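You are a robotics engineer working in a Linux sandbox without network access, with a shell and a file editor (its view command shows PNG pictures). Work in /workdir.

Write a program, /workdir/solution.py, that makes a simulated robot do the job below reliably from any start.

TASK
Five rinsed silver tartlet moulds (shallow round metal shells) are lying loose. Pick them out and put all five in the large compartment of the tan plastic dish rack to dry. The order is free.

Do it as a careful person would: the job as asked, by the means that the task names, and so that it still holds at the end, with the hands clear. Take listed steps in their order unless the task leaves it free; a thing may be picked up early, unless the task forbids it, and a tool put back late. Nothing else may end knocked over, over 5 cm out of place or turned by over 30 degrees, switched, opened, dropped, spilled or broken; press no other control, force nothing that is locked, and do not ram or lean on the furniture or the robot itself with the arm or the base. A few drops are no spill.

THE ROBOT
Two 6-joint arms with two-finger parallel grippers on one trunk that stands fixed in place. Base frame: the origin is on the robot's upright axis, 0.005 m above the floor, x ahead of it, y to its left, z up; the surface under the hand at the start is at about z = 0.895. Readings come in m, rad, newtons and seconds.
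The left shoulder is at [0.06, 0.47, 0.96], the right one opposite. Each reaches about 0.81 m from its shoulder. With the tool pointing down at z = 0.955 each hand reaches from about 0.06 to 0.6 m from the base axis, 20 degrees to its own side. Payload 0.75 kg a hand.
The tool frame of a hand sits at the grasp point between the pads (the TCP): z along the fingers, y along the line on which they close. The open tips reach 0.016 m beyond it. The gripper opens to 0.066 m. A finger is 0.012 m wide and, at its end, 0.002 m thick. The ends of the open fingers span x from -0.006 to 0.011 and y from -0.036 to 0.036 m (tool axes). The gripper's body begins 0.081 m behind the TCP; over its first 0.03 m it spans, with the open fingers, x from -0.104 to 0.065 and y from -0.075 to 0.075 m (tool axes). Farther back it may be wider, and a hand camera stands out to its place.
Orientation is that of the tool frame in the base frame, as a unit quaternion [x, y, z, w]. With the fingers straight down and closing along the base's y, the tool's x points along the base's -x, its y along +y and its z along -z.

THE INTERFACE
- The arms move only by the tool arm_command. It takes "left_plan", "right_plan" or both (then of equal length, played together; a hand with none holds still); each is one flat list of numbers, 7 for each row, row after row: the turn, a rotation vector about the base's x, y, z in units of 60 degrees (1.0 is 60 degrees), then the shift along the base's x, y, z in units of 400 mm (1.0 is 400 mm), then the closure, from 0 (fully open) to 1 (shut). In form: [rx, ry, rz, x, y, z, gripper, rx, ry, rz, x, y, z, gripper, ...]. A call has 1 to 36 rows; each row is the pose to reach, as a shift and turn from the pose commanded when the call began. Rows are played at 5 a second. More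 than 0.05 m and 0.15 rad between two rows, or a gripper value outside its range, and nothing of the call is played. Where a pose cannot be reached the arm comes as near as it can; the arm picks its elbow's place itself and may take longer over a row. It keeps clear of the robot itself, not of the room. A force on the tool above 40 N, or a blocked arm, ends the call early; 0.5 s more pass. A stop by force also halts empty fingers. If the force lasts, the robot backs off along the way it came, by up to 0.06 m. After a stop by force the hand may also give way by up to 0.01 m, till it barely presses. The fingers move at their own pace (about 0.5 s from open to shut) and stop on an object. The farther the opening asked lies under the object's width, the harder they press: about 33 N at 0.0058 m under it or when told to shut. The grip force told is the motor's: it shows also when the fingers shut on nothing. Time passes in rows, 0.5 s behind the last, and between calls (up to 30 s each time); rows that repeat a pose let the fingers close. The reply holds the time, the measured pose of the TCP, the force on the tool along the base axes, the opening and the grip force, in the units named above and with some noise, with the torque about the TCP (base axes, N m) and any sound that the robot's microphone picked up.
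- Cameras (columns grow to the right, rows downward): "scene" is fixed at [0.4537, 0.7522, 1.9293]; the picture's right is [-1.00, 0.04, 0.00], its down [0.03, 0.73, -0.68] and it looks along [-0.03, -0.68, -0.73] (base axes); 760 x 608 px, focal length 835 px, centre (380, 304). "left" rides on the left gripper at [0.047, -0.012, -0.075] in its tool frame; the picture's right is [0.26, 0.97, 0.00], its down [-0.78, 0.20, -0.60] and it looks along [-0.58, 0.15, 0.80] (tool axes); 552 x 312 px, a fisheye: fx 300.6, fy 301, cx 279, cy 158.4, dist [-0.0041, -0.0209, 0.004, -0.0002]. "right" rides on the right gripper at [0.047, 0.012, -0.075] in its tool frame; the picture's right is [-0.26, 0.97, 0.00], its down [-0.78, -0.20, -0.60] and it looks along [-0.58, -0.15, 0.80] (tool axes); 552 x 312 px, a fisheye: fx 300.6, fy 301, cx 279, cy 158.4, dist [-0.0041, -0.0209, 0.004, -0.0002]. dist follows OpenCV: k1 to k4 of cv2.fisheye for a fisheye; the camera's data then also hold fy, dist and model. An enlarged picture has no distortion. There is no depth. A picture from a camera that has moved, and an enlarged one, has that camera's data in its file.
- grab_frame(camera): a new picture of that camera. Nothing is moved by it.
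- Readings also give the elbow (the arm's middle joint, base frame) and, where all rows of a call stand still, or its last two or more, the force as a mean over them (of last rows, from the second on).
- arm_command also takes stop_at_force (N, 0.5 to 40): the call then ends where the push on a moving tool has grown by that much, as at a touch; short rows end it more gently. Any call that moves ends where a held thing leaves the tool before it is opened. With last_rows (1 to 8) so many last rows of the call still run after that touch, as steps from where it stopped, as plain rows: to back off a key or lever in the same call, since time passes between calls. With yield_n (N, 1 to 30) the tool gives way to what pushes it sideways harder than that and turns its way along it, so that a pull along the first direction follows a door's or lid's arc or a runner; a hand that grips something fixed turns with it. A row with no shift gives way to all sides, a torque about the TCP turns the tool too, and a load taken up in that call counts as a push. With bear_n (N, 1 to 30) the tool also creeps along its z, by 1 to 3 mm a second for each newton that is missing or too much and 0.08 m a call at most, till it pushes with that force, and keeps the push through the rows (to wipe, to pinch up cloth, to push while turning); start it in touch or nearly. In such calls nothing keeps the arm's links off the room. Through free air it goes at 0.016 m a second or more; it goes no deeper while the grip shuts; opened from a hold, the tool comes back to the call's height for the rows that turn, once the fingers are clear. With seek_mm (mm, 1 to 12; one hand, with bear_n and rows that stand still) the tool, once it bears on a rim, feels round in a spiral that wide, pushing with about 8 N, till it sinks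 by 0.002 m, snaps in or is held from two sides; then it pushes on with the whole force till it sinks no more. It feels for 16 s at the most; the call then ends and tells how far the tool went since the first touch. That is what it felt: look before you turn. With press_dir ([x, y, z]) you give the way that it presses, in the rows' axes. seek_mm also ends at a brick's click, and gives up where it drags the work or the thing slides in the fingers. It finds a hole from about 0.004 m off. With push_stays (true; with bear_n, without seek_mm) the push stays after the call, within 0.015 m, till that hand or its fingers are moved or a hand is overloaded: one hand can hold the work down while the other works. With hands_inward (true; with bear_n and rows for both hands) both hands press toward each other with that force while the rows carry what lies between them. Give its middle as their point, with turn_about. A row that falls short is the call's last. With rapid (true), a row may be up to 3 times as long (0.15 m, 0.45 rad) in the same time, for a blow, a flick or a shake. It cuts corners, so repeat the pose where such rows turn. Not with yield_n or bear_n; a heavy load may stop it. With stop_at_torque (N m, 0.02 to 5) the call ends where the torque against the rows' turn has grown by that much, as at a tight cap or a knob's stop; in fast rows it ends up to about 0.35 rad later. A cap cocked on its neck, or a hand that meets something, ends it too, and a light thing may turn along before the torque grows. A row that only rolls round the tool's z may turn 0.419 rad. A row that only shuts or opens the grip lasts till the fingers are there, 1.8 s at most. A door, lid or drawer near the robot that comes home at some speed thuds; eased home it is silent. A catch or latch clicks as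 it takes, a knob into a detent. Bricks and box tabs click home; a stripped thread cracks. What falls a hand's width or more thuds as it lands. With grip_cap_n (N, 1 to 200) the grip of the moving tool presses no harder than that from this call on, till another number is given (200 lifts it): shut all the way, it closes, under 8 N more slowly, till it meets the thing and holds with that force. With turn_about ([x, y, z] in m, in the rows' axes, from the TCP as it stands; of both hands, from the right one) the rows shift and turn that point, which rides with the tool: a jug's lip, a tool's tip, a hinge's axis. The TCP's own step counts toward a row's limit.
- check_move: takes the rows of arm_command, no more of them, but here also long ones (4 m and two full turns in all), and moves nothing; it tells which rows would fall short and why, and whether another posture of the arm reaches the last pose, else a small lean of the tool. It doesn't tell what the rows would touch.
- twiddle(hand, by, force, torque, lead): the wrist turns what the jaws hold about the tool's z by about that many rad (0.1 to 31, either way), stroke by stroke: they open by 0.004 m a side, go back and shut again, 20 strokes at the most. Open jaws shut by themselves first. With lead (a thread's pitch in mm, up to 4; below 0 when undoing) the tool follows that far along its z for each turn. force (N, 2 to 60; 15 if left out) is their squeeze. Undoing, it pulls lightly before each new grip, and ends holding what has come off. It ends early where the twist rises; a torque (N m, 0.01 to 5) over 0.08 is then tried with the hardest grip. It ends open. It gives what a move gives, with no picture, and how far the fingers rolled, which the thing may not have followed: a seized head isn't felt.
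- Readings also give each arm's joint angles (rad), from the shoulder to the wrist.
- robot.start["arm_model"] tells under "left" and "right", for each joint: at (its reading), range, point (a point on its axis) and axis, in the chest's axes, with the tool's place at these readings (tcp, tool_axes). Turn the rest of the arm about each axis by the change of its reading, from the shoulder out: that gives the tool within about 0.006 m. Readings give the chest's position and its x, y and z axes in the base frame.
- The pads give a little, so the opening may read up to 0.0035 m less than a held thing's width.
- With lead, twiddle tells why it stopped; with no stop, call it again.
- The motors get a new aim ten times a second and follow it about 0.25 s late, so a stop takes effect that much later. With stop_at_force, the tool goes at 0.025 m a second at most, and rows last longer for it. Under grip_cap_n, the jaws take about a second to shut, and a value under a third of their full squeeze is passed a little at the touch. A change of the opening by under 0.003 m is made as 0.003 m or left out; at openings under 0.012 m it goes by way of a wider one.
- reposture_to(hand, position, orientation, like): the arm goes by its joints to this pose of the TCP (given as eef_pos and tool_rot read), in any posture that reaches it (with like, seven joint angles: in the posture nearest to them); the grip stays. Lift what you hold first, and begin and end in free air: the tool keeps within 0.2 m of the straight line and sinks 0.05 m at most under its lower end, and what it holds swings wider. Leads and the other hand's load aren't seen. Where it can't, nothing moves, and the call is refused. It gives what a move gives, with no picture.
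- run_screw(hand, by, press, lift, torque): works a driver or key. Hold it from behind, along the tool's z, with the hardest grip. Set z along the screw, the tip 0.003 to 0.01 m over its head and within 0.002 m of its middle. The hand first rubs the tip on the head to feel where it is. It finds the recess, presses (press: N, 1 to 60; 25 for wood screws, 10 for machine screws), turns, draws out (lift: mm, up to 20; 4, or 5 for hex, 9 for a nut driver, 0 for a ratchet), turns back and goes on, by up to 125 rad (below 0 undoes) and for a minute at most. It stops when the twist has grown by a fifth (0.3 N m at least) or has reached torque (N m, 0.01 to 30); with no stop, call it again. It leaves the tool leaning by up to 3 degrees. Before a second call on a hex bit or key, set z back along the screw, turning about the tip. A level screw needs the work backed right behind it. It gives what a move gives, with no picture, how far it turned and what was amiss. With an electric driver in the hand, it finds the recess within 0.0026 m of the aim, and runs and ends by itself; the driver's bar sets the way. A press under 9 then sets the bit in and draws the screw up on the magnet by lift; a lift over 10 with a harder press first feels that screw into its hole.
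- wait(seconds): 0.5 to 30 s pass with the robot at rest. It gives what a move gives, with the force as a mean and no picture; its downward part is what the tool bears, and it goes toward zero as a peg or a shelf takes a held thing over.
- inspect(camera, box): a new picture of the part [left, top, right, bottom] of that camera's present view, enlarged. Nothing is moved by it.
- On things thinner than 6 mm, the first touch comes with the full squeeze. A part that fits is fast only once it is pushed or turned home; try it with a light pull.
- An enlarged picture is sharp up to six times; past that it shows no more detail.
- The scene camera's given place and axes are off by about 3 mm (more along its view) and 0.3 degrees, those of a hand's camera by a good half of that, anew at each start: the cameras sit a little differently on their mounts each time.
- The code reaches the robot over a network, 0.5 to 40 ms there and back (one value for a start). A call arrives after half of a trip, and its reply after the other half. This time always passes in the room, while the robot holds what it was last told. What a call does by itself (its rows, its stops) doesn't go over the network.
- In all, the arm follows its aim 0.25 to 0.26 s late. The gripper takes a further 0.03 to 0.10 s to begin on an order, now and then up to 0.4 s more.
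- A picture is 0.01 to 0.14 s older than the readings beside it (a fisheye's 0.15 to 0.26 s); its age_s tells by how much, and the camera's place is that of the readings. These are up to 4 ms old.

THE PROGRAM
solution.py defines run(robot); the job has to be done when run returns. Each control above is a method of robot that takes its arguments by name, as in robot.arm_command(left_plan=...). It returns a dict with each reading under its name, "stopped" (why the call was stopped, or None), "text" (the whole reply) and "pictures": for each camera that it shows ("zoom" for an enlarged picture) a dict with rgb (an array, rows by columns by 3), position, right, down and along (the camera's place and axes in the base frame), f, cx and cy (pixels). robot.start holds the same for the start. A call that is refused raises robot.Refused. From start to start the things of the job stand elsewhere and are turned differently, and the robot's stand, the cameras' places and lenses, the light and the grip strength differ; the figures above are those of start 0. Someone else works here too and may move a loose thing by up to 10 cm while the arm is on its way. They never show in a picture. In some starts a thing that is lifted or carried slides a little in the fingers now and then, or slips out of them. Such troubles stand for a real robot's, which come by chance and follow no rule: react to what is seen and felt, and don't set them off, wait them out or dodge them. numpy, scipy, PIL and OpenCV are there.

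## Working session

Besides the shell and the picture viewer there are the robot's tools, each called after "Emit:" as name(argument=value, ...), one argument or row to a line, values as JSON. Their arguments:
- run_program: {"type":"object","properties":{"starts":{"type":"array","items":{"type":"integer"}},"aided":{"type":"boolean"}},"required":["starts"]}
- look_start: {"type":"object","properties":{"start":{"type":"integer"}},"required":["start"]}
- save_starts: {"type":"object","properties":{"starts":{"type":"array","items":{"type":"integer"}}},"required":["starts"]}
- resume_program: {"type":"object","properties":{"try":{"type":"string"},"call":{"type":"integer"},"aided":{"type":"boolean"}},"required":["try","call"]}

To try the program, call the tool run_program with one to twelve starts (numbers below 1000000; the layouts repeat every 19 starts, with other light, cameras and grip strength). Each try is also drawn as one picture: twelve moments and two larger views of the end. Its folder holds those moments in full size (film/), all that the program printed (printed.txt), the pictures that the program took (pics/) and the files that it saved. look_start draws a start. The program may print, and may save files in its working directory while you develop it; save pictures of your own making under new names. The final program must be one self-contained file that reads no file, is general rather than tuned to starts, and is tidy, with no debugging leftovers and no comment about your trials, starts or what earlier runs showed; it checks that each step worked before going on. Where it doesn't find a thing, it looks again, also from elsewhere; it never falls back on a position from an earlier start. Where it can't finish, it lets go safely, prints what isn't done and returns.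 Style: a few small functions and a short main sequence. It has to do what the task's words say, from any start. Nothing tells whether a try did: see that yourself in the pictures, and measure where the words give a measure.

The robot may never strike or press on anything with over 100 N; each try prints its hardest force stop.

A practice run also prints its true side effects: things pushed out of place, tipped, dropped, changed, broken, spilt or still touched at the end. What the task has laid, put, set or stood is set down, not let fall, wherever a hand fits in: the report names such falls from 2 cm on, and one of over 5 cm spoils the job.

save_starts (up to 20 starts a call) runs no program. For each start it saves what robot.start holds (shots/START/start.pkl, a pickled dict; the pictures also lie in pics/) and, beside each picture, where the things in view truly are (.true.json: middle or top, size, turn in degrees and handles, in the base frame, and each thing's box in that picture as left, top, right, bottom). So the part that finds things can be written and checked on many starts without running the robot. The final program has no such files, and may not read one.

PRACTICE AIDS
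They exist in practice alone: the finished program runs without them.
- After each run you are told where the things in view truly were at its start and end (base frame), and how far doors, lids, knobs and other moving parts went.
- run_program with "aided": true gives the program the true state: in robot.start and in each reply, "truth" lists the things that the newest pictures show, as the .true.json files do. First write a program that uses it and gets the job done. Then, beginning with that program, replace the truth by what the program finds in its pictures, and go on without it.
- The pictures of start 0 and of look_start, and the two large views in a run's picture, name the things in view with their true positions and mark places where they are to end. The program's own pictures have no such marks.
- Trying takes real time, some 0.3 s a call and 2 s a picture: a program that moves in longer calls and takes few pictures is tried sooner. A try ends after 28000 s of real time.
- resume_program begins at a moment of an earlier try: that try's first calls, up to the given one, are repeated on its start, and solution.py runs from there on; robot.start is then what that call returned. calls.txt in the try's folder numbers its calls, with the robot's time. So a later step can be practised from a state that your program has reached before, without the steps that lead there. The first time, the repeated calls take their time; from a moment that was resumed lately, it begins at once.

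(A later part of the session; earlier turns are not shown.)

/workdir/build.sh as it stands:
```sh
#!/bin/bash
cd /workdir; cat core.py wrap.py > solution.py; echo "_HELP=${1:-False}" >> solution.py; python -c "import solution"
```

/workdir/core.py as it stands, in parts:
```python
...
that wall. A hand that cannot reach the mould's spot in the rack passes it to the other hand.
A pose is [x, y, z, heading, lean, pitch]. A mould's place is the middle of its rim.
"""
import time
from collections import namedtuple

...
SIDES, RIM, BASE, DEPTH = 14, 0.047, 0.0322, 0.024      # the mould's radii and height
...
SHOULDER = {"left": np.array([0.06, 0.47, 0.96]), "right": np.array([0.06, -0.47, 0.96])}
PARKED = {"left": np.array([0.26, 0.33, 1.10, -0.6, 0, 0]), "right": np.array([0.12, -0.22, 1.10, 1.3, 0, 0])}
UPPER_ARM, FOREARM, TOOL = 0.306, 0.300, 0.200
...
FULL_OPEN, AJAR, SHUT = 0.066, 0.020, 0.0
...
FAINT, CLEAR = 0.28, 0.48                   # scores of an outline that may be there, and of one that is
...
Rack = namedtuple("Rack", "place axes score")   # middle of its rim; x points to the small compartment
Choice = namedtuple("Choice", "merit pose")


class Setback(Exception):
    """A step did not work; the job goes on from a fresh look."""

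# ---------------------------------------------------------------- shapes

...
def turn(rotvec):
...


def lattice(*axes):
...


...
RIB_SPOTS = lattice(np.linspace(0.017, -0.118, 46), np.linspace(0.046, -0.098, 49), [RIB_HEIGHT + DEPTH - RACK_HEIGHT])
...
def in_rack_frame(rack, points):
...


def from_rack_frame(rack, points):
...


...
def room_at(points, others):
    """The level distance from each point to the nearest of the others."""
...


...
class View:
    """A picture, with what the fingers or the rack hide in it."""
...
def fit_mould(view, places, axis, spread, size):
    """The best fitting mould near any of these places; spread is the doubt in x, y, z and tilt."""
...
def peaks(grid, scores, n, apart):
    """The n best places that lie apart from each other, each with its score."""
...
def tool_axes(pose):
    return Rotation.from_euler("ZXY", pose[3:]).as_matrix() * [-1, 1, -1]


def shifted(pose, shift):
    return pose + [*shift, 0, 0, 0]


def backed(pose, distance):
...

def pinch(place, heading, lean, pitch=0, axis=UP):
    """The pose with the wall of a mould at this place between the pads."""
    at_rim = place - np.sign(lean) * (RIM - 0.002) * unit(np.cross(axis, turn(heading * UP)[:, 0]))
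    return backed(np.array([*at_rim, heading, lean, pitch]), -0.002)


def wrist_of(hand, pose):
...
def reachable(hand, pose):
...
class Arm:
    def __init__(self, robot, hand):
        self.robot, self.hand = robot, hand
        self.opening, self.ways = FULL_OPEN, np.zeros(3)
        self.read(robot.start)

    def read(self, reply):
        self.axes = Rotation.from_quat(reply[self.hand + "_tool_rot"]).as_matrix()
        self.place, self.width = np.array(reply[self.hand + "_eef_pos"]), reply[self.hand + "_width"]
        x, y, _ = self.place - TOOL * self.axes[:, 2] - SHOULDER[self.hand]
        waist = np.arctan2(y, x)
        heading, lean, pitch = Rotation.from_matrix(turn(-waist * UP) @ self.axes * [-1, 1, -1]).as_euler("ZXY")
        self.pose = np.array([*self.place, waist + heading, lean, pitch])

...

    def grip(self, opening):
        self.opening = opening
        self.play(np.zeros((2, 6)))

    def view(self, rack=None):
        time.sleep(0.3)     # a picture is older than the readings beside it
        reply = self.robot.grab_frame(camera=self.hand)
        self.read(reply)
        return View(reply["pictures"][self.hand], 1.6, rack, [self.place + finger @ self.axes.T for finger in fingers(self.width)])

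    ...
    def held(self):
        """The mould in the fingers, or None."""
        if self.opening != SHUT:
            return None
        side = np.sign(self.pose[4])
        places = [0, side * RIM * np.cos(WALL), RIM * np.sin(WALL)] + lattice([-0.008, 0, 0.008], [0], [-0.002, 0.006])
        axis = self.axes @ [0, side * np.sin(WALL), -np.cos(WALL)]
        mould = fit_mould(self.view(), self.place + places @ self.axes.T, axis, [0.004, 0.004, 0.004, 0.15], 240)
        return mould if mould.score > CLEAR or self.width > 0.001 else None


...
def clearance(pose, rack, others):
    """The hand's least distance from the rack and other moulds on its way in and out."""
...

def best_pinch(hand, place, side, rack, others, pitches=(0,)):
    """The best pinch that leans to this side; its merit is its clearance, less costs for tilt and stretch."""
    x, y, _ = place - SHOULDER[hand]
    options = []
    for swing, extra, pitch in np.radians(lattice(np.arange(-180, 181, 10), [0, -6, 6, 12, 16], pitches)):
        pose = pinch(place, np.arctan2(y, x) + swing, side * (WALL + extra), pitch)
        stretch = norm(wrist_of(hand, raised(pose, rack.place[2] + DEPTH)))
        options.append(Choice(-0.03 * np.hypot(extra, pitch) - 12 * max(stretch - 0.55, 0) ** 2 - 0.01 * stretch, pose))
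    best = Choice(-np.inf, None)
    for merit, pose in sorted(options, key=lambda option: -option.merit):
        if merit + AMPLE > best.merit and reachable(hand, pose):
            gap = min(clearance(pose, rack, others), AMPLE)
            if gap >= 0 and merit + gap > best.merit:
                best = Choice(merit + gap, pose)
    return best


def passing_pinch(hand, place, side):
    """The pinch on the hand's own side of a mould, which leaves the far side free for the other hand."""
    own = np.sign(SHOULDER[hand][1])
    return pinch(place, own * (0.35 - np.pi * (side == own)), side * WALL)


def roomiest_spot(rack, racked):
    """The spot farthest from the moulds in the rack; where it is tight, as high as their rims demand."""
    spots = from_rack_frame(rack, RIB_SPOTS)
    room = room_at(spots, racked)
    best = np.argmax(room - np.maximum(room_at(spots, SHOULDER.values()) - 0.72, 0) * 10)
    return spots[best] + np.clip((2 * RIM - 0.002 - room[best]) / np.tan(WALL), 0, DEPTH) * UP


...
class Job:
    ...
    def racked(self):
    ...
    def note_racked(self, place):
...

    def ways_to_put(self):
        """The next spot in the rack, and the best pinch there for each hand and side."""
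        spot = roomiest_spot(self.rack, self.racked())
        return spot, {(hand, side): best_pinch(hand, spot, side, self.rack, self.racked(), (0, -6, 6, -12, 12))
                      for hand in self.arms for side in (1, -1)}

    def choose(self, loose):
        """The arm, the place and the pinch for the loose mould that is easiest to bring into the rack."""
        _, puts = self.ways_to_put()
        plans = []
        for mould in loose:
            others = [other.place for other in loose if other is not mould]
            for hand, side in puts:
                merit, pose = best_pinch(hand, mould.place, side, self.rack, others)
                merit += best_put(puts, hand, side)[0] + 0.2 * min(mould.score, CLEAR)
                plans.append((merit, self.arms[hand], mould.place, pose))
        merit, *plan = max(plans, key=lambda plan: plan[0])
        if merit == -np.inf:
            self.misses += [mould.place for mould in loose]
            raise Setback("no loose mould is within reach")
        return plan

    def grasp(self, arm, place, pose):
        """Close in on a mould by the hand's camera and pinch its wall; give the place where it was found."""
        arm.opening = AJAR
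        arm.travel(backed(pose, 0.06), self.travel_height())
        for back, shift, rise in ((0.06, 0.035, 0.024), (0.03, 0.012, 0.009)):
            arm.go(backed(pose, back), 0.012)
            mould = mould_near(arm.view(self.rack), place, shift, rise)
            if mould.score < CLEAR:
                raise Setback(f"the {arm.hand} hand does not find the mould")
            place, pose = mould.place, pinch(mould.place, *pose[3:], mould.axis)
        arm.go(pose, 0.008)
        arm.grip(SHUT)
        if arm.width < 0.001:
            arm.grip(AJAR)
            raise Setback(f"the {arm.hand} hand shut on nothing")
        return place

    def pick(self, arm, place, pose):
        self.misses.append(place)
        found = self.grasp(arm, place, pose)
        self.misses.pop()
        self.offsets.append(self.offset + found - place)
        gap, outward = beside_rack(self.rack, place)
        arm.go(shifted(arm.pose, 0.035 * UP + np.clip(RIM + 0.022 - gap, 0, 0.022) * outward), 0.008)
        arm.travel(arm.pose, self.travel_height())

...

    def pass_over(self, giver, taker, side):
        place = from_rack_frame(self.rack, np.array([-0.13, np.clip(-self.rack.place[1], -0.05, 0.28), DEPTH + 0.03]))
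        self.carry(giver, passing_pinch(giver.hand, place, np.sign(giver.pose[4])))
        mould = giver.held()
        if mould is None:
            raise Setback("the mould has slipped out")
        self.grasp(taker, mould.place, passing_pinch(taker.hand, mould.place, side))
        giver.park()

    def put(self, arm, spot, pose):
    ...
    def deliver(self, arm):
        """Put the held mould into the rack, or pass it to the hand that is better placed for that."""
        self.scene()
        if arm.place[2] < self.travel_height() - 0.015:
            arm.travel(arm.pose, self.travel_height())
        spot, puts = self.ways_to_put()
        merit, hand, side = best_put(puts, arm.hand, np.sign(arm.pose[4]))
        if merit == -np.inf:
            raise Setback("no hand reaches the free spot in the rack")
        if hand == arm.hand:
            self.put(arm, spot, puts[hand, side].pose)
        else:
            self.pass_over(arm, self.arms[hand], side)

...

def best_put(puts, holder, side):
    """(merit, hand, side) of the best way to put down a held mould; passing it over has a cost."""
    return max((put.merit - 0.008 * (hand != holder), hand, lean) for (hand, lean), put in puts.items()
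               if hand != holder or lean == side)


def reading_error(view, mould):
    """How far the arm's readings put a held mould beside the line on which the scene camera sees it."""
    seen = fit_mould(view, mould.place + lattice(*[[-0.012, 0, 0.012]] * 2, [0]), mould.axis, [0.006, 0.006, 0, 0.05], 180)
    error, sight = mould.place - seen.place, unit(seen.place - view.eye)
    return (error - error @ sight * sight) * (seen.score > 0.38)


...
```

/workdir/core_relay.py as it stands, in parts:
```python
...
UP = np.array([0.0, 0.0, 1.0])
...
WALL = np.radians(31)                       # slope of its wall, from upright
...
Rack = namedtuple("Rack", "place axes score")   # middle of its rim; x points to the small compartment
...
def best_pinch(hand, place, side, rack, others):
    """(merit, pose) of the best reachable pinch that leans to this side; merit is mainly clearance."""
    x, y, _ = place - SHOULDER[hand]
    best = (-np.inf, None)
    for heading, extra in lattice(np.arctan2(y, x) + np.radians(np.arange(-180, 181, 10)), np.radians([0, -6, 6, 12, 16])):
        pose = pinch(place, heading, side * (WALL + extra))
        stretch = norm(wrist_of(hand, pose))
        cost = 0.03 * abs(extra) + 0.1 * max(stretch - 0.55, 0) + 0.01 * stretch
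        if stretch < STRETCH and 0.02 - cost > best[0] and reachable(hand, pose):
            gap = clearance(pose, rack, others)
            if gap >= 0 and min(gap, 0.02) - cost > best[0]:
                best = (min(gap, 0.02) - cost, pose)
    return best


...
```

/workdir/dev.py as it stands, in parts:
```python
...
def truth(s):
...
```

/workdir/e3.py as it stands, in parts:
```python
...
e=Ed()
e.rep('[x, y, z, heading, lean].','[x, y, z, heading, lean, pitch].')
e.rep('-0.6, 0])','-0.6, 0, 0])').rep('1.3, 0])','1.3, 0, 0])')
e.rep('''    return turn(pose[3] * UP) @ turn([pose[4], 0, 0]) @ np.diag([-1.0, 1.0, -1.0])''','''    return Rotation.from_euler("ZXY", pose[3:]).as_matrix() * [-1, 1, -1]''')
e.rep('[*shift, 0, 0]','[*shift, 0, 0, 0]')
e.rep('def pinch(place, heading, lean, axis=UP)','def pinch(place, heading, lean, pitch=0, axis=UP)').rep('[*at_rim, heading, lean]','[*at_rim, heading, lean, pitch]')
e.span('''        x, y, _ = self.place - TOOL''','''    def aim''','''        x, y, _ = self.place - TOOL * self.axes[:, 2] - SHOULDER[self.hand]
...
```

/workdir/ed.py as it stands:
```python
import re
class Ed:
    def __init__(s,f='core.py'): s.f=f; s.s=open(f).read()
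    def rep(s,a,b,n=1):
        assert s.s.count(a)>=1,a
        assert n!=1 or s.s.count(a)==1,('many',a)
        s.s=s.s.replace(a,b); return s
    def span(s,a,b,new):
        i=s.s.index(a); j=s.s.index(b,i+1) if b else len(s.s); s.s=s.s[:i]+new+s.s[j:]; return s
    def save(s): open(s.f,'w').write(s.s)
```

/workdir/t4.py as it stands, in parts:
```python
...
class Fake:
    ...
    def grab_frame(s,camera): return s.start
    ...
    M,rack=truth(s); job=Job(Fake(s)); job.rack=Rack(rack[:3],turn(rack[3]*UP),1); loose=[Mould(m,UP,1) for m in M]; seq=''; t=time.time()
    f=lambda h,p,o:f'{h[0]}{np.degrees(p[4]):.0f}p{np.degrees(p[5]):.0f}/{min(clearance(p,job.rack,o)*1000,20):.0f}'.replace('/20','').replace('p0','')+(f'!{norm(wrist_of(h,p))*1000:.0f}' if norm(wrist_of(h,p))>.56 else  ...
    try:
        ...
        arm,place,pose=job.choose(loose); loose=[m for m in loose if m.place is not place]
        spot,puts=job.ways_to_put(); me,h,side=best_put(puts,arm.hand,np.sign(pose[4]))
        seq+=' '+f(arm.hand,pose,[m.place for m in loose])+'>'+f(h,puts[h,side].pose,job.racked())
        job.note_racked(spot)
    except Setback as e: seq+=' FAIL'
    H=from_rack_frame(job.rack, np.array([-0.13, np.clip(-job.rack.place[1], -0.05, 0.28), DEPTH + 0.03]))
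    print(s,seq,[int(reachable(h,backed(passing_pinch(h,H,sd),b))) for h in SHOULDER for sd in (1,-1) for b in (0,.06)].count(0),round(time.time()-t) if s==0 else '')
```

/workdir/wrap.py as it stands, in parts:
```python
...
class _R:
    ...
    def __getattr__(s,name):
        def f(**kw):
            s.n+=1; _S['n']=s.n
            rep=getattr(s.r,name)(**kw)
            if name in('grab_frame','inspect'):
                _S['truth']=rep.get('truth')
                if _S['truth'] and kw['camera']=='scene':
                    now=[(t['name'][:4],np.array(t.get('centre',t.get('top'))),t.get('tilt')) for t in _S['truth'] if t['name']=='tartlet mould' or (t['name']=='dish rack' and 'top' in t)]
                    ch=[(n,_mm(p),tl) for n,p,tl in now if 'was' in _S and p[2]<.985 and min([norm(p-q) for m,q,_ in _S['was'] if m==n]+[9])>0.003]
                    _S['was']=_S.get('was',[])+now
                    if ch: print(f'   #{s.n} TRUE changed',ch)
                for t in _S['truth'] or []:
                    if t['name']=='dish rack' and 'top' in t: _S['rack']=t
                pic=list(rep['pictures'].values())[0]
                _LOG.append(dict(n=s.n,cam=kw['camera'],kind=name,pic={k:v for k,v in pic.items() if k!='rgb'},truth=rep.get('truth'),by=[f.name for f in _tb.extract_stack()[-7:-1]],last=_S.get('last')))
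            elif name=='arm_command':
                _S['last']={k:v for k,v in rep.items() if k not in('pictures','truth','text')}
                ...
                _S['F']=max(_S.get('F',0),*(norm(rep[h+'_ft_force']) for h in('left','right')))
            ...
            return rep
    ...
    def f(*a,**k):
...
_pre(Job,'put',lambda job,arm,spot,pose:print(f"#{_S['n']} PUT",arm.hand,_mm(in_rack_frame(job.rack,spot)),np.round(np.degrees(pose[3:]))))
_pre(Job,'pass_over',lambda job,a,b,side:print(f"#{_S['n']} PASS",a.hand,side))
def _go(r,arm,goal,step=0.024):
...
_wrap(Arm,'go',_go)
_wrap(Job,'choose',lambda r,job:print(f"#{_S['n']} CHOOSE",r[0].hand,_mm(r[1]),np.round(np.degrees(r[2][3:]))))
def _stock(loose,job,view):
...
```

```bash
cd /workdir && cat > t10.py <<'EOF'
from dev import *; from core import *
for s in (6,9):
    M,rack=truth(s); rack=Rack(rack[:3],turn(rack[3]*UP),1)
    a=roomiest_spot(rack,[]); b=roomiest_spot(rack,[a]); print(in_rack_frame(rack,a),in_rack_frame(rack,b))
    for side in (1,-1):
      o=''
      for h in range(-120,220,10):
        p=pinch(b,np.radians(h),side*WALL); g=clearance(p,rack,[a])
        if g>-.003: o+=f" {h}:{g*1000:.0f}/{norm(wrist_of('right',p))*1000:.0f}"
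      print(s,side,o)
EOF
python t10.py
```

```text
[ 0.017  0.046 -0.014] [-0.118 -0.098 -0.014]
6 1  90:6/654 100:17/664 110:27/671 120:29/674 130:29/674 140:29/671 150:29/665 160:30/655 170:24/642 180:9/627 190:2/609
6 -1  -60:13/674 -50:29/674 -40:29/671 -30:29/665 -20:31/655 -10:24/642 0:9/627 10:-2/609
[ 0.017  0.046 -0.014] [-0.118 -0.098 -0.014]
9 1  100:5/660 110:16/668 120:26/673 130:29/674 140:29/672 150:29/667 160:29/659 170:30/648 180:26/633 190:9/616 200:3/597
9 -1  -50:11/674 -40:29/672 -30:29/667 -20:29/659 -10:31/648 0:26/633 10:9/616 20:-0/597
```

```bash
cd /workdir && cat > e4.py <<'EOF'
from ed import Ed
e=Ed()
e.span('def best_pinch','        stretch = norm(wrist_of(hand, raised','''def best_pinch(grip, place, rack, others):
    """The best pose for a grip on a mould; its merit is its clearance, less costs for tilt and stretch."""
    hand, side, pitch = grip
    x, y, _ = place - SHOULDER[hand]
    options = []
    for swing, extra in np.radians(lattice(np.arange(-180, 181, 10), [0, -6, 6, 12, 16])):
        pose = pinch(place, np.arctan2(y, x) + swing, side * (WALL + extra), pitch)
''')
e.rep('-0.03 * np.hypot(extra, pitch)','-0.03 * abs(extra) - 0.01 * abs(pitch)')
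e.span('def passing_pinch','def roomiest','''def passing_pinch(grip, place):
    """The pinch on the hand's own side of a mould, which leaves the far side free for the other hand."""
    own = np.sign(SHOULDER[grip.hand][1])
    return pinch(place, own * (0.35 - np.pi * (grip.side == own)), grip.side * WALL, grip.pitch)


def best_put(puts, grip):
    """Merit and grip of the best way to put down a mould that is taken with this grip; passing it on has a cost."""
    return max((put.merit - 0.008 * (last != grip), last) for last, put in puts.items() if last == grip or last.hand != grip.hand)


''')
e.span('\n\ndef best_put(puts, holder','\n\ndef reading_error','')
e.rep('''Choice = namedtuple("Choice", "merit pose")
''','''Choice = namedtuple("Choice", "merit pose")
Grip = namedtuple("Grip", "hand side pitch")    # side: which way the tool leans; pitch: its turn in the wall's plane
GRIPS = [Grip(hand, side, pitch) for hand in SHOULDER for side in (1, -1) for pitch in (0, -0.4, 0.4)]
''')
e.rep('''    def grip(self, opening):''','''    def set_jaws(self, opening):''').rep('.grip(','.set_jaws(',0)
e.rep('''self.opening, self.ways = FULL_OPEN, np.zeros(3)''','''self.opening, self.grip, self.ways = FULL_OPEN, None, np.zeros(3)''')
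e.span('''        side = np.sign(self.pose[4])
''','''        return mould if''','''        nominal = pinch(np.zeros(3), 0, self.grip.side * WALL, self.grip.pitch)
        axes = self.axes @ tool_axes(nominal).T
        places = self.place - axes @ nominal[:3] + lattice([-0.008, 0, 0.008], [0], [0, 0.008]) @ self.axes.T
        mould = fit_mould(self.view(), places, axes[:, 2], [0.004, 0.004, 0.004, 0.15], 240)
''')
e.span('''        return spot, {(hand''','''    def choose''','''        return spot, {grip: best_pinch(grip, spot, self.rack, self.racked()) for grip in GRIPS}

''')
e.rep('for each hand and side','with each grip')
e.span('''            for hand, side in puts:''','''        merit, *plan''','''            for grip in GRIPS:
                merit, pose = best_pinch(grip, mould.place, self.rack, others)
                plans.append((merit + best_put(puts, grip)[0] + 0.2 * min(mould.score, CLEAR), grip, mould.place, pose))
''')
e.rep('The arm, the place and the pinch','The grip, the place and the pinch')
e.rep('def grasp(self, arm, place, pose)','def grasp(self, grip, place, pose)').rep('''        arm.opening = AJAR
''','''        arm = self.arms[grip.hand]
        arm.opening, arm.grip = AJAR, grip
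''')
e.rep('''    def pick(self, arm, place, pose):
''','''    def pick(self, grip, place, pose):
        arm = self.arms[grip.hand]
''').rep('self.grasp(arm, place, pose)','self.grasp(grip, place, pose)')
e.rep('def pass_over(self, giver, taker, side)','def pass_over(self, giver, grip)').rep('passing_pinch(giver.hand, place, np.sign(giver.pose[4]))','passing_pinch(giver.grip, place)')
e.rep('self.grasp(taker, mould.place, passing_pinch(taker.hand, mould.place, side))','self.grasp(grip, mould.place, passing_pinch(grip, mould.place))')
e.rep('merit, hand, side = best_put(puts, arm.hand, np.sign(arm.pose[4]))','merit, grip = best_put(puts, arm.grip)')
e.rep('if hand == arm.hand:','if grip == arm.grip:').rep('puts[hand, side].pose','puts[grip].pose').rep('self.pass_over(arm, self.arms[hand], side)','self.pass_over(arm, grip)')
e.save()
t=Ed('t4.py'); t.rep("me,h,side=best_put(puts,arm.hand,np.sign(pose[4]))","me,g=best_put(puts,arm)").rep("f(h,puts[h,side].pose","f(g.hand,puts[g].pose")
t.rep("[int(reachable(h,backed(passing_pinch(h,H,sd),b))) for h in SHOULDER for sd in (1,-1) for b in (0,.06)].count(0)","[g for g in used if not all(reachable(g.hand,backed(passing_pinch(g,H),b)) for b in (0,.06))]")
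t.rep("        job.note_racked(spot)","        job.note_racked(spot); used|={arm,g} if arm!=g else set()").rep("seq='';","seq=''; used=set();").save()
w=Ed('wrap.py'); w.rep('lambda job,a,b,side:','lambda job,a,side:').save()
EOF
python e4.py && python t4.py
```

```text
0  r-37>r-31 l31>r25!561 l31>r-31 l31>r25/18 l43>r31/7 [] 9
1  l31>r31 l31>r25 l31>r25 l31>r-31 l31>r-31/5 [] 
2  l31>r31 l31>r25 l31>r31p-23 l31>r31 l31>r31/5 [] 
3  r-31>r-31 l31>r31 l31>r31p-23 l-31>r-31 l31>r31/5 [] 
4  l31>r31 l31>r25/19 l31>r31 l31>r-31 l-31>r31/8 [] 
5  l31>r31 l31>r25 l31>r-31 l31>r31 l-31>r31/8 [] 
6  l31>r43 l31>r25p23/3!570 l-31>r31/13 l31>r-31p-23 l-47p-23!564>r-31/7 [Grip(hand='right', side=-1, pitch=-0.4), Grip(hand='right', side=1, pitch=0.4)] 
7  r31>r31 r-31>r-31 r-31>r-31 r-31>r-31 r-31>r-31/7 [] 
8  r-37>r-31 l31>r25 l31>r31 l31>r-31 l31>r31/8 [] 
9  l31>r43 l31>r25p23/7 l31>r31/12 l31>r31/13 l31>r-31/7 [] 
10  r31>r31 l31>r25/17 l31>r25/17 l31>r-31p-23 l-47>r31/9 [] 
11  r-31>r-31 r31>r31 r-31>r-31 r-37>r-31 r-43>r-31/6 [] 
12  r-31>r-31 l31>r25/18 l31>r31/17 l31>r31p-23 l-31>r-31/10 [] 
13  r-31>r-31 l31>r25 l31>r31p-23 l31>r-31 l-47>r31/6 [] 
14  l31>r31 l31>r25/19 l31>r31 l-31>r-31 l31>r-31/6 [] 
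15  r-31>r-37 l31>r25/11 l31>r-31p-23 l31>r31/13 l-47p23>r31/5 [Grip(hand='right', side=-1, pitch=-0.4), Grip(hand='left', side=-1, pitch=0.4)] 
16  r-31>r-31 r-43>r-31 l31>r-31 l31>r31 l47>r-31/8 [] 
17  r-31>r-31 l31>r31 l31>r31 l31>r-31 l-43>r31/5 [] 
18  l31>r31 l31>r25/14 l31>r31/13 l31>r31 l31>r-31/9 [] 
```

```bash
cd /workdir && cp core.py core_pitch.py && cat > e5.py <<'EOF'
from ed import Ed
e=Ed()
e.rep('[x, y, z, heading, lean, pitch].','[x, y, z, heading, lean].')
e.rep('-0.6, 0, 0])','-0.6, 0])').rep('1.3, 0, 0])','1.3, 0])')
e.rep('from_euler("ZXY", pose[3:])','from_euler("ZX", pose[3:])')
e.rep('[*shift, 0, 0, 0]','[*shift, 0, 0]')
e.rep('lean, pitch=0, axis=UP)','lean, axis=UP)').rep('[*at_rim, heading, lean, pitch]','[*at_rim, heading, lean]')
e.rep('heading, lean, pitch = Rot','heading, lean, _ = Rot').rep('waist + heading, lean, pitch]','waist + heading, lean]')
e.rep('hand, side, pitch = grip','hand, side = grip').rep('side * (WALL + extra), pitch)','side * (WALL + extra))').rep(' - 0.01 * abs(pitch)','')
e.rep('[0, -6, 6, 12, 16]','[0, -6, 6, -12, 12, 16]')
e.rep(', grip.pitch)',')').rep(', self.grip.pitch)',')')
e.rep('''"hand side pitch")    # side: which way the tool leans; pitch: its turn in the wall's plane''','''"hand side")          # side: which way the tool leans''')
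e.rep('Grip(hand, side, pitch) for hand in SHOULDER for side in (1, -1) for pitch in (0, -0.4, 0.4)','Grip(hand, side) for hand in SHOULDER for side in (1, -1)')
e.span('def roomiest_spot','# ------','''def free_spots(rack, racked):
    """Spots on the ribs, the roomiest first; a tight one lies as high as the neighbours' rims demand."""
    spots = from_rack_frame(rack, RIB_SPOTS)
    for spot, room in peaks(spots, room_at(spots, racked), 25, 0.008):
        yield spot + np.clip((2 * RIM - 0.002 - room) / np.tan(WALL), 0, DEPTH) * UP


def ways_to_put(rack, racked):
    """The roomiest spot that some grip reaches well, and each grip's best pinch there."""
    for rank, spot in enumerate(free_spots(rack, racked)):
        puts = {grip: best_pinch(grip, spot, rack, racked) for grip in GRIPS}
        if max(put.merit for put in puts.values()) > -0.02 - 0.002 * rank:
            return spot, puts
    raise Setback("no hand reaches a free spot in the rack")


''')
e.span('    def ways_to_put(self)','    def choose','')
e.rep('self.ways_to_put()','ways_to_put(self.rack, self.racked())',0)
e.rep('''        merit, grip = best_put(puts, arm.grip)
        if merit == -np.inf:
            raise Setback("no hand reaches the free spot in the rack")
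''','''        _, grip = best_put(puts, arm.grip)
''')
e.save()
t=Ed('t4.py'); t.rep("p{np.degrees(p[5]):.0f}","").rep("job.ways_to_put()","ways_to_put(job.rack,job.racked())").rep("        job.note_racked(spot);","        room=room_at(spot,job.racked()); job.note_racked(spot);").rep("print(s,seq,","print(s,seq,round(room*1000),").save()
EOF
python e5.py && python t4.py
```

```text
0  r-37>r-31 l31>r19 l31>r-31 l31>r25/18 l43>r31/7 93 [] 3
1  l31>r31 l31>r19 l31>r25 l31>r-31 l31>r-31/5 93 [] 
2  l31>r31 l31>r25 l31>r31/13 l31>r31 l31>r31/5 93 [] 
3  r-31>r-31 l31>r31 l31>r25/19 l-31>r-31 l31>r31/5 93 [] 
4  l31>r31 l31>r19 l31>r31 l31>r-31 l-31>r31/8 93 [] 
5  l31>r31 l31>r25 l31>r-31 l31>r31 l-31>r31/8 93 [] 
6  l31>r43 l31>r-19/3!564 l-31>r31/12 l31>r-31/2 l-47!570>r31/10 87 [] 
7  r31>r31 r-31>r-31 r-31>r-31 r-31>r-31 r-31>r-31/7 93 [] 
8  r-37>r-31 l31>r25 l31>r31 l31>r-31 l31>r31/8 93 [] 
9  l31>r43 l31>l47/12!582 l31>r31/11 l31>r31/10 l31>r-31/7 96 [] 
10  r31>r31 l31>r19/18 l31>r25/17 l31>r31/14 l-47>r31/9 93 [] 
11  r-31>r-31 r31>r31 r-31>r-31 r-37>r-31 r-43>r-31/6 93 [] 
12  r-31>r-31 l31>r25/18 l31>r31/17 l31>r-25/17 l-31>r-31/10 93 [] 
13  r-31>r-31 l31>r25 l31>r25/19 l31>r-31 l-47>r31/6 93 [] 
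14  l31>r31 l31>r19 l31>r31 l-31>r-31 l31>r-31/6 93 [] 
15  r-31>r-37 l31>r19/14 l31>r31/12 l31>r31/13 l47!564>r31/5 93 [] 
16  r-31>r-31 r-43>r-31 l31>r-31 l31>r31 l47>r-31/8 93 [] 
17  r-31>r-31 l31>r31 l31>r31 l31>r-31 l-43>r31/5 93 [] 
18  l31>r31 l31>r25/14 l31>r31/13 l31>r31 l31>r-31/9 93 [] 
```

```bash
cd /workdir && cat > e6.py <<'EOF'
from ed import Ed
e=Ed()
e.span('def free_spots','def ways_to_put','''def free_spots(rack, racked):
    """Spots on the ribs, roomy corners first; a tight one lies as high as the neighbours' rims demand."""
    spots = from_rack_frame(rack, RIB_SPOTS)
    for spot, _ in peaks(spots, room_at(spots, racked) + 0.25 * room_at(spots, [spots.mean(0)]), 25, 0.008):
        yield spot + np.clip((2 * RIM - 0.002 - room_at(spot, racked)) / np.tan(WALL), 0, DEPTH) * UP


''')
e.rep('-0.03 * abs(extra)','-0.02 * abs(extra) - 0.12 * extra ** 2')
e.rep('> -0.02 - 0.002 * rank','> -0.027 - 0.002 * rank')
e.save()
EOF
python e6.py && python t4.py | grep -E "^(0|1|6|9|15|10) " && ./build.sh
```

```text
0  r-37>r-31 l31>r25!561 l31>r-31/19 l31>r25/19 l37>r31/9 98 [] 3
1  l31>r31 l31>r25 l31>r-31 l31>r31/18 l31>r31/12 98 [] 
6  l31>r43 l31>r-19/3!564 l-31>r-31/13 l31>r31/2 l-47!570>r-31/11 93 [] 
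9  l31>r37 l31>r19/2!568 l31>r31/11 l31>r-25/19 l31>r-31/9 98 [] 
10  r31>r31 l31>r25/17 l31>r25/19 l31>r31 l-47>r31/11 98 [] 
15  r-31>r-37 l31>r25/11 l31>r-25/18 l31>r31/13 l47!564>r31/7 98 [] 
```

Emit:
run_program(
  starts=[6,9,0],
  aided=true,
)

```text
start 6: the program ran to its end; ended at 13 s after 7 calls; force stops 0; side effects: none; picture: runs/009_start6/film.png
truly, at the start (base frame, m): tartlet mould middle [0.447, 0.143, 0.92], turned -98.0 degrees; dish rack top [0.558, -0.09, 0.912], turned -96.0 degrees; tartlet mould middle [0.498, 0.22, 0.92], turned -96.0 degrees; tartlet mould middle [0.539, 0.121, 0.92], turned -95.0 degrees; tartlet mould middle [0.602, 0.208, 0.92], turned -96.0 degrees; tartlet mould middle [0.735, 0.145, 0.92], turned -70.0 degrees; microwave door middle [0.559, -0.475, 1.048], turned to 0.0 degrees (shut 0.0, open 100.0); microwave power dial middle [0.51, -0.696, 1.103], turned to 180.0 degrees (shut 0.0, open 180.0); microwave timer dial middle [0.51, -0.696, 1.004], turned to 0.0 degrees (shut 0.0, open 300.0); chopping board middle [0.675, -0.538, 1.187], turned -94.0 degrees; cheese board middle [0.675, -0.538, 1.202], turned -99.0 degrees
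truly, at the end (base frame, m): tartlet mould middle [0.447, 0.143, 0.92], turned -98.0 degrees; dish rack top [0.558, -0.09, 0.912], turned -96.0 degrees; tartlet mould middle [0.498, 0.22, 0.92], turned -96.0 degrees; tartlet mould middle [0.539, 0.121, 0.92], turned -95.0 degrees; tartlet mould middle [0.602, 0.208, 0.92], turned -96.0 degrees; tartlet mould middle [0.735, 0.145, 0.92], turned -70.0 degrees
truly, parts that move: microwave door turns from 0 (shut) to 100 (open) degrees: 0 at the start, 0 to 0 on the way, 0 at the end; microwave power dial turns from 0 (shut) to 180 (open) degrees: 180 at the start, 180 to 180 on the way, 180 at the end; microwave timer dial turns from 0 (shut) to 300 (open) degrees: 0 at the start, 0 to 0 on the way, 0 at the end; dishwasher start button slides from 0 (shut) to 3 (open) mm: -0 at the start, -0 to -0 on the way, -0 at the end
CRASH

start 9: the program ran to its end; ended at 12 s after 7 calls; force stops 0; side effects: none; picture: runs/009_start9/film.png
truly, at the start (base frame, m): tartlet mould middle [0.367, 0.167, 0.912], turned -88.0 degrees; dish rack top [0.517, -0.043, 0.904], turned -85.0 degrees; tartlet mould middle [0.403, 0.251, 0.912], turned -85.0 degrees; tartlet mould middle [0.461, 0.161, 0.912], turned -85.0 degrees; tartlet mould middle [0.508, 0.257, 0.912], turned -85.0 degrees; tartlet mould middle [0.648, 0.229, 0.912], turned 149.0 degrees; microwave door middle [0.587, -0.422, 1.04], turned to 0.0 degrees (shut 0.0, open 100.0); microwave power dial middle [0.578, -0.648, 1.095], turned to 180.0 degrees (shut 0.0, open 180.0); microwave timer dial middle [0.578, -0.648, 0.996], turned to 0.0 degrees (shut 0.0, open 300.0); chopping board middle [0.712, -0.463, 1.179], turned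 -83.0 degrees; cheese board middle [0.712, -0.463, 1.194], turned -88.0 degrees
truly, at the end (base frame, m): tartlet mould middle [0.367, 0.167, 0.912], turned -88.0 degrees; dish rack top [0.517, -0.043, 0.904], turned -85.0 degrees; tartlet mould middle [0.403, 0.251, 0.912], turned -85.0 degrees; tartlet mould middle [0.461, 0.161, 0.912], turned -85.0 degrees; tartlet mould middle [0.508, 0.257, 0.912], turned -85.0 degrees; tartlet mould middle [0.648, 0.229, 0.912], turned 149.0 degrees
truly, parts that move: microwave door turns from 0 (shut) to 100 (open) degrees: 0 at the start, 0 to 0 on the way, 0 at the end; microwave power dial turns from 0 (shut) to 180 (open) degrees: 180 at the start, 180 to 180 on the way, 180 at the end; microwave timer dial turns from 0 (shut) to 300 (open) degrees: 0 at the start, 0 to 0 on the way, 0 at the end; dishwasher start button slides from 0 (shut) to 3 (open) mm: -0 at the start, -0 to -0 on the way, -0 at the end; quick wash button slides from 0 (shut) to 3 (open) mm: -0 at the start, -0 to -0 on the way, -0 at the end
CRASH

start 0: the program ran to its end; ended at 12 s after 7 calls; force stops 0; side effects: none; picture: runs/009_start0/film.png
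truly, at the start (base frame, m): tartlet mould middle [0.388, 0.088, 0.91], turned -92.0 degrees; dish rack top [0.523, -0.132, 0.902], turned -89.0 degrees; tartlet mould middle [0.43, 0.17, 0.91], turned -89.0 degrees; tartlet mould middle [0.482, 0.075, 0.91], turned -89.0 degrees; tartlet mould middle [0.535, 0.168, 0.91], turned -89.0 degrees; tartlet mould middle [0.673, 0.139, 0.91], turned 89.0 degrees; microwave door middle [0.566, -0.515, 1.039], turned to 0.0 degrees (shut 0.0, open 100.0); microwave power dial middle [0.541, -0.74, 1.093], turned to 180.0 degrees (shut 0.0, open 180.0); microwave timer dial middle [0.541, -0.74, 0.994], turned to 0.0 degrees (shut 0.0, open 300.0); chopping board middle [0.688, -0.565, 1.177], turned -87.0 degrees; cheese board middle [0.688, -0.565, 1.192], turned -92.0 degrees
truly, at the end (base frame, m): tartlet mould middle [0.388, 0.088, 0.91], turned -92.0 degrees; dish rack top [0.523, -0.132, 0.902], turned -89.0 degrees; tartlet mould middle [0.43, 0.17, 0.91], turned -89.0 degrees; tartlet mould middle [0.482, 0.075, 0.91], turned -89.0 degrees; tartlet mould middle [0.535, 0.168, 0.91], turned -89.0 degrees; tartlet mould middle [0.673, 0.139, 0.91], turned 89.0 degrees; dishwasher start button middle [0.32, -0.254, 0.717], slid to -0.0 (shut 0.0, open 0.003); eco button middle [0.318, -0.124, 0.717], slid to -0.0 (shut 0.0, open 0.003)
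truly, parts that move: microwave door turns from 0 (shut) to 100 (open) degrees: 0 at the start, 0 to 0 on the way, 0 at the end; microwave power dial turns from 0 (shut) to 180 (open) degrees: 180 at the start, 180 to 180 on the way, 180 at the end; microwave timer dial turns from 0 (shut) to 300 (open) degrees: 0 at the start, 0 to 0 on the way, 0 at the end; eco button slides from 0 (shut) to 3 (open) mm: -0 at the start, -0 to -0 on the way, -0 at the end; dishwasher start button slides from 0 (shut) to 3 (open) mm: -0 at the start, -0 to -0 on the way, -0 at the end
CRASH
```

```bash
cd /workdir && tail -5 runs/009_start0/log.txt
```

```text
  File "solution.py", line 695, in f
    r=g(*a,**k); r2=after(r,*a,**k); return r if r2 is None else r2
                    ~~~~~^^^^^^^^^^
TypeError: <lambda>() takes 2 positional arguments but 3 were given
maxF 22
```

```bash
cd /workdir && python - <<'EOF'
from ed import Ed
w=Ed('wrap.py'); w.rep("'choose',lambda r,job:","'choose',lambda r,job,loose:")
w.rep("                pic=list(","                if 'keys' not in _S: _S['keys']=1; print(list(rep))\n                pic=list(").save()
EOF
grep -n "grab_frame" motion.py plan.py vis.py fric.py | head -3; ./build.sh
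```

```text
motion.py:25:    r=robot.grab_frame(camera=cam)
```

Emit:
run_program(
  starts=[6],
  aided=true,
)

```text
start 6: the program ran to its end; ended at 24 s after 10 calls; force stops 0; side effects: none; picture: runs/010_start6/film.png
truly, at the start (base frame, m): tartlet mould middle [0.447, 0.143, 0.92], turned -98.0 degrees; dish rack top [0.558, -0.09, 0.912], turned -96.0 degrees; tartlet mould middle [0.498, 0.22, 0.92], turned -96.0 degrees; tartlet mould middle [0.539, 0.121, 0.92], turned -95.0 degrees; tartlet mould middle [0.602, 0.208, 0.92], turned -96.0 degrees; tartlet mould middle [0.735, 0.145, 0.92], turned -70.0 degrees; microwave door middle [0.559, -0.475, 1.048], turned to 0.0 degrees (shut 0.0, open 100.0); microwave power dial middle [0.51, -0.696, 1.103], turned to 180.0 degrees (shut 0.0, open 180.0); microwave timer dial middle [0.51, -0.696, 1.004], turned to 0.0 degrees (shut 0.0, open 300.0); chopping board middle [0.675, -0.538, 1.187], turned -94.0 degrees; cheese board middle [0.675, -0.538, 1.202], turned -99.0 degrees
truly, at the end (base frame, m): tartlet mould middle [0.447, 0.143, 0.92], turned -98.0 degrees; dish rack top [0.558, -0.09, 0.912], turned -96.0 degrees; tartlet mould middle [0.498, 0.22, 0.92], turned -96.0 degrees; tartlet mould middle [0.539, 0.121, 0.92], turned -95.0 degrees; tartlet mould middle [0.602, 0.208, 0.92], turned -96.0 degrees; tartlet mould middle [0.735, 0.145, 0.92], turned -70.0 degrees; dish rack middle [0.598, -0.093, 0.947], turned -96.0 degrees; scouring pad middle [0.721, -0.01, 0.969], turned -96.0 degrees; tap spout middle [0.814, 0.391, 0.997], turned to 0.0 degrees (shut -20.0, open 75.0); tap lever middle [0.871, 0.274, 1.013], turned to -0.0 degrees (shut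 0.0, open 28.0)
truly, parts that move: microwave door turns from 0 (shut) to 100 (open) degrees: 0 at the start, 0 to 0 on the way, 0 at the end; microwave power dial turns from 0 (shut) to 180 (open) degrees: 180 at the start, 180 to 180 on the way, 180 at the end; microwave timer dial turns from 0 (shut) to 300 (open) degrees: 0 at the start, 0 to 0 on the way, 0 at the end; dishwasher start button slides from 0 (shut) to 3 (open) mm: -0 at the start, -0 to -0 on the way, -0 at the end; dishwasher power button slides from 0 (shut) to 3 (open) mm: -0 at the start, -0 to -0 on the way, -0 at the end; tap spout turns from -20 (shut) to 75 (open) degrees: 0 at the start, 0 to 0 on the way, 0 at the end; tap lever turns from 0 (shut) to 28 (open) degrees: -0 at the start, -0 to -0 on the way, -0 at the end
CRASH
```

```bash
cd /workdir && head -5 runs/010_start6/log.txt | cut -c1-250; tail -3 runs/010_start6/log.txt; python - <<'EOF'
from ed import Ed
e=Ed()
e.rep('''        time.sleep(0.3)     # a picture is older than the readings beside it
        reply = self.robot.grab_frame(camera=self.hand)
        self.read(reply)
        return View(reply["pictures"][self.hand], 1.6''','''        self.read(self.robot.wait(seconds=0.5))     # a picture is older than the readings beside it
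        picture = self.robot.grab_frame(camera=self.hand)["pictures"][self.hand]
        return View(picture, 1.6''').rep('import time\n','').save()
w=Ed('wrap.py'); w.rep("                if 'keys' not in _S: _S['keys']=1; print(list(rep))\n","").rep("name=='arm_command'","name in('arm_command','wait')").save()
EOF
./build.sh
```

```text
['stopped', 'text', 'taken', 'truth', 'pictures']
   #7 rack [602, -107, 978] 0.87 err [4, -13, -8]
   #7 stock loose [(738, 137, 0.81), (604, 200, 0.76), (498, 212, 0.73), (446, 133, 0.71), (539, 112, 0.71)] stowed []
#7 CHOOSE left [498, 212, 924] [-120.   31.]
Traceback (most recent call last):
KeyError: 'left_tool_rot'
maxF 18
```

Emit:
run_program(
  starts=[6],
  aided=true,
)

```text
start 6: the program ran to its end; ended at 657 s after 342 calls; force stops 0; side effects: none; picture: runs/011_start6/film.png
truly, at the start (base frame, m): tartlet mould middle [0.447, 0.143, 0.92], turned -98.0 degrees; dish rack top [0.558, -0.09, 0.912], turned -96.0 degrees; tartlet mould middle [0.498, 0.22, 0.92], turned -96.0 degrees; tartlet mould middle [0.539, 0.121, 0.92], turned -95.0 degrees; tartlet mould middle [0.602, 0.208, 0.92], turned -96.0 degrees; tartlet mould middle [0.735, 0.145, 0.92], turned -70.0 degrees; microwave door middle [0.559, -0.475, 1.048], turned to 0.0 degrees (shut 0.0, open 100.0); microwave power dial middle [0.51, -0.696, 1.103], turned to 180.0 degrees (shut 0.0, open 180.0); microwave timer dial middle [0.51, -0.696, 1.004], turned to 0.0 degrees (shut 0.0, open 300.0); chopping board middle [0.675, -0.538, 1.187], turned -94.0 degrees; cheese board middle [0.675, -0.538, 1.202], turned -99.0 degrees
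truly, at the end (base frame, m): tartlet mould middle [0.606, -0.195, 0.96], turned 140.0 degrees; dish rack top [0.554, -0.09, 0.912], turned -96.0 degrees; tartlet mould middle [0.487, -0.041, 0.96], turned -110.0 degrees; tartlet mould middle [0.62, -0.058, 0.96], turned -169.0 degrees; tartlet mould middle [0.473, -0.181, 0.96], turned 87.0 degrees; tartlet mould middle [0.545, -0.115, 0.96], turned 169.0 degrees
truly, parts that move: microwave door turns from 0 (shut) to 100 (open) degrees: 0 at the start, 0 to 0 on the way, 0 at the end; microwave power dial turns from 0 (shut) to 180 (open) degrees: 180 at the start, 180 to 180 on the way, 180 at the end; microwave timer dial turns from 0 (shut) to 300 (open) degrees: 0 at the start, 0 to 0 on the way, 0 at the end; dishwasher start button slides from 0 (shut) to 3 (open) mm: -0 at the start, -0 to -0 on the way, -0 at the end; dishwasher power button slides from 0 (shut) to 3 (open) mm: -0 at the start, -0 to -0 on the way, -0 at the end; tap spout turns from -20 (shut) to 75 (open) degrees: 0 at the start, 0 to 0 on the way, 0 at the end; tap lever turns from 0 (shut) to 28 (open) degrees: -0 at the start, -0 to -0 on the way, -0 at the end; quick wash button slides from 0 (shut) to 3 (open) mm: -0 at the start, -0 to -0 on the way, -0 at the end
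```

```bash
cd /workdir; sed -n 1,44p runs/011_start6/log.txt | cut -c1-170; echo ...; sed -n '45,$p' runs/011_start6/log.txt | grep -vE " (near|held|rack) " | cut -c1-200
```

```text
   #7 rack [602, -107, 978] 0.87 err [4, -13, -8]
   #7 stock loose [(738, 137, 0.81), (599, 197, 0.76), (497, 213, 0.73), (446, 133, 0.71), (539, 112, 0.71)] stowed []
#7 CHOOSE left [497, 213, 924] [-120.   31.]
   #11 near [494, 212, 931] sc 0.68 tilt 5 err [-3, -7, -1] ttilt 0
   #14 near [494, 212, 931] sc 0.66 tilt 4 err [-4, -7, -1] ttilt 0
   #20 held [494, 211, 1032] sc 0.62 tilt 3 err [-2, -7, -2] ttilt 1 tool [1, 36, 21] w 0.0019
   #21 rack [599, -108, 985] 0.86 err [2, -14, -1]
#21 PASS left Grip(hand='right', side=-1)
   #24 held [481, 16, 1039] sc 0.65 tilt 2 err [-5, -3, -3] ttilt 1 tool [1, 36, 18] w 0.0019
   #28 near [485, 21, 1031] sc 0.51 tilt 2 err [-1, 1, -11] ttilt 1
   #31 near [486, 17, 1036] sc 0.41 tilt 2 err [0, -4, -6] ttilt 1
the right hand does not find the mould
   #33 held [480, 16, 1039] sc 0.67 tilt 2 err [-5, -3, -3] ttilt 1 tool [1, 36, 18] w 0.0019
   #37 rack [599, -108, 985] 0.77 err [2, -14, -1]
#37 PASS left Grip(hand='right', side=1)
   #40 held [481, 16, 1043] sc 0.69 tilt 2 err [-5, -4, -4] ttilt 1 tool [1, 36, 19] w 0.0019
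   #44 near [495, 30, 1025] sc 0.46 tilt 9 err [9, 12, -21] ttilt 2
the right hand does not find the mould
   #46 held [481, 17, 1043] sc 0.68 tilt 2 err [-6, -3, -4] ttilt 2 tool [1, 36, 18] w 0.0019
   #50 rack [598, -118, 985] 0.78 err [1, -24, -1]
#50 PASS left Grip(hand='right', side=1)
   #53 held [478, 12, 1041] sc 0.63 tilt 3 err [-5, -5, -6] ttilt 2 tool [1, 36, 21] w 0.0019
   #57 near [485, 18, 1039] sc 0.57 tilt 1 err [1, 1, -8] ttilt 2
   #60 near [483, 18, 1041] sc 0.46 tilt 1 err [0, 1, -6] ttilt 2
the right hand does not find the mould
   #62 held [478, 12, 1043] sc 0.71 tilt 2 err [-5, -4, -4] ttilt 2 tool [1, 37, 19] w 0.0019
   #66 rack [598, -118, 985] 0.79 err [1, -24, -1]
#66 PASS left Grip(hand='right', side=1)
   #69 held [481, 15, 1041] sc 0.69 tilt 2 err [-5, -3, -3] ttilt 1 tool [1, 36, 18] w 0.0019
   #73 near [489, 20, 1035] sc 0.52 tilt 2 err [3, 2, -9] ttilt 1
   #76 near [484, 19, 1041] sc 0.48 tilt 2 err [-2, -1, -3] ttilt 1
   #84 held [485, 19, 1042] sc 0.61 tilt 3 err [-2, 0, -4] ttilt 2 tool [-1, 38, 22] w 0.0019
   #85 rack [599, -114, 985] 0.75 err [1, -20, -1]
#85 PUT right [-118, 46, -14] [ 4. 31.]
   #88 rack [599, -109, 985] 0.76 err [2, -14, -1]
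   #90 held [484, -65, 1035] sc 0.60 tilt 3 err [-3, -8, 4] ttilt 2 tool [0, 36, 12] w 0.0019
   #90 reading_error [-1, 2, -2] [0.42 0.58 1.   0.62]
   #94 go err [1, 3, 5] 0.008
   #96 near [487, -41, 967] sc 0.57 tilt 2 err [-3, 0, -5] ttilt 0
   #100 TRUE changed [('tart', [490, -41, 960], 0)]
   #100 rack [599, -108, 985] 0.80 err [2, -14, -1]
   #100 stock loose [(601, 199, 0.78), (736, 136, 0.75), (443, 133, 0.72), (536, 111, 0.71)] stowed [[-118, 42]]
#100 CHOOSE left [443, 133, 931] [-131.   31.]
   #104 near [443, 138, 932] sc 0.62 tilt 3 err [-3, -4, 0] ttilt 0
...
#114 PASS left Grip(hand='right', side=-1)
the right hand does not find the mould
#130 PASS left Grip(hand='right', side=-1)
the right hand does not find the mould
#146 PASS left Grip(hand='right', side=1)
the right hand does not find the mould
#162 PASS left Grip(hand='right', side=-1)
#181 PUT right [17, -98, -14] [ 76. -37.]
   #186 reading_error [-6, 5, -6] [0.43 0.4  1.   0.62]
   #188 go err [0, 3, 8] 0.008
   #196 TRUE changed [('tart', [609, -195, 960], 0)]
   #196 stock loose [(600, 202, 0.78), (735, 138, 0.76), (536, 113, 0.73)] stowed [[-120, 40], [19, -102]]
#196 CHOOSE left [536, 113, 931] [ 53. -31.]
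#210 PASS left Grip(hand='right', side=1)
#229 PUT right [17, 46, -14] [-54.  37.]
   #234 reading_error [0, 0, 0] [0.36 0.39 1.   0.61]
   #238 go err [1, 3, 8] 0.008
   #244 TRUE changed [('tart', [623, -57, 960], 0)]
   #244 stock loose [(601, 204, 0.77), (736, 140, 0.73)] stowed [[20, 49], [-118, 53], [19, -93]]
#244 CHOOSE left [601, 204, 931] [-116.   31.]
#258 PASS left Grip(hand='right', side=1)
#277 PUT right [-109, -98, -14] [202.  19.]
   #283 reading_error [0, 0, 0] [0.16 0.02 1.   0.46]
   #285 go err [-3, 1, 12] 0.008
   #287 go err [-3, -8, -6] 0.008
   #293 TRUE changed [('tart', [476, -181, 960], 0)]
   #293 stock loose [(735, 138, 0.76)] stowed [[-118, 52], [19, 46], [19, -93], [-119, -92]]
#293 CHOOSE left [735, 138, 931] [-116.   47.]
   #303 go err [2, -1, 4] 0.008
#307 PASS left Grip(hand='right', side=1)
#327 PUT right [-52, -20, -14] [-95.  31.]
   #332 reading_error [0, 7, -8] [0.47 0.44 1.   0.57]
   #334 go err [1, 1, 7] 0.008
   #336 go err [-3, 3, -7] 0.008
   #342 TRUE changed [('tart', [606, -195, 960], 0), ('dish', [554, -90, 912], None), ('tart', [487, -41, 960], 0), ('tart', [620, -58, 960], 0), ('tart', [473, -181, 960], 0), ('tart', [545, -115, 96
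   #342 stock loose [] stowed [[-54, -23], [-117, 51], [20, 47], [17, -95], [-119, -93]]
maxF 34
```

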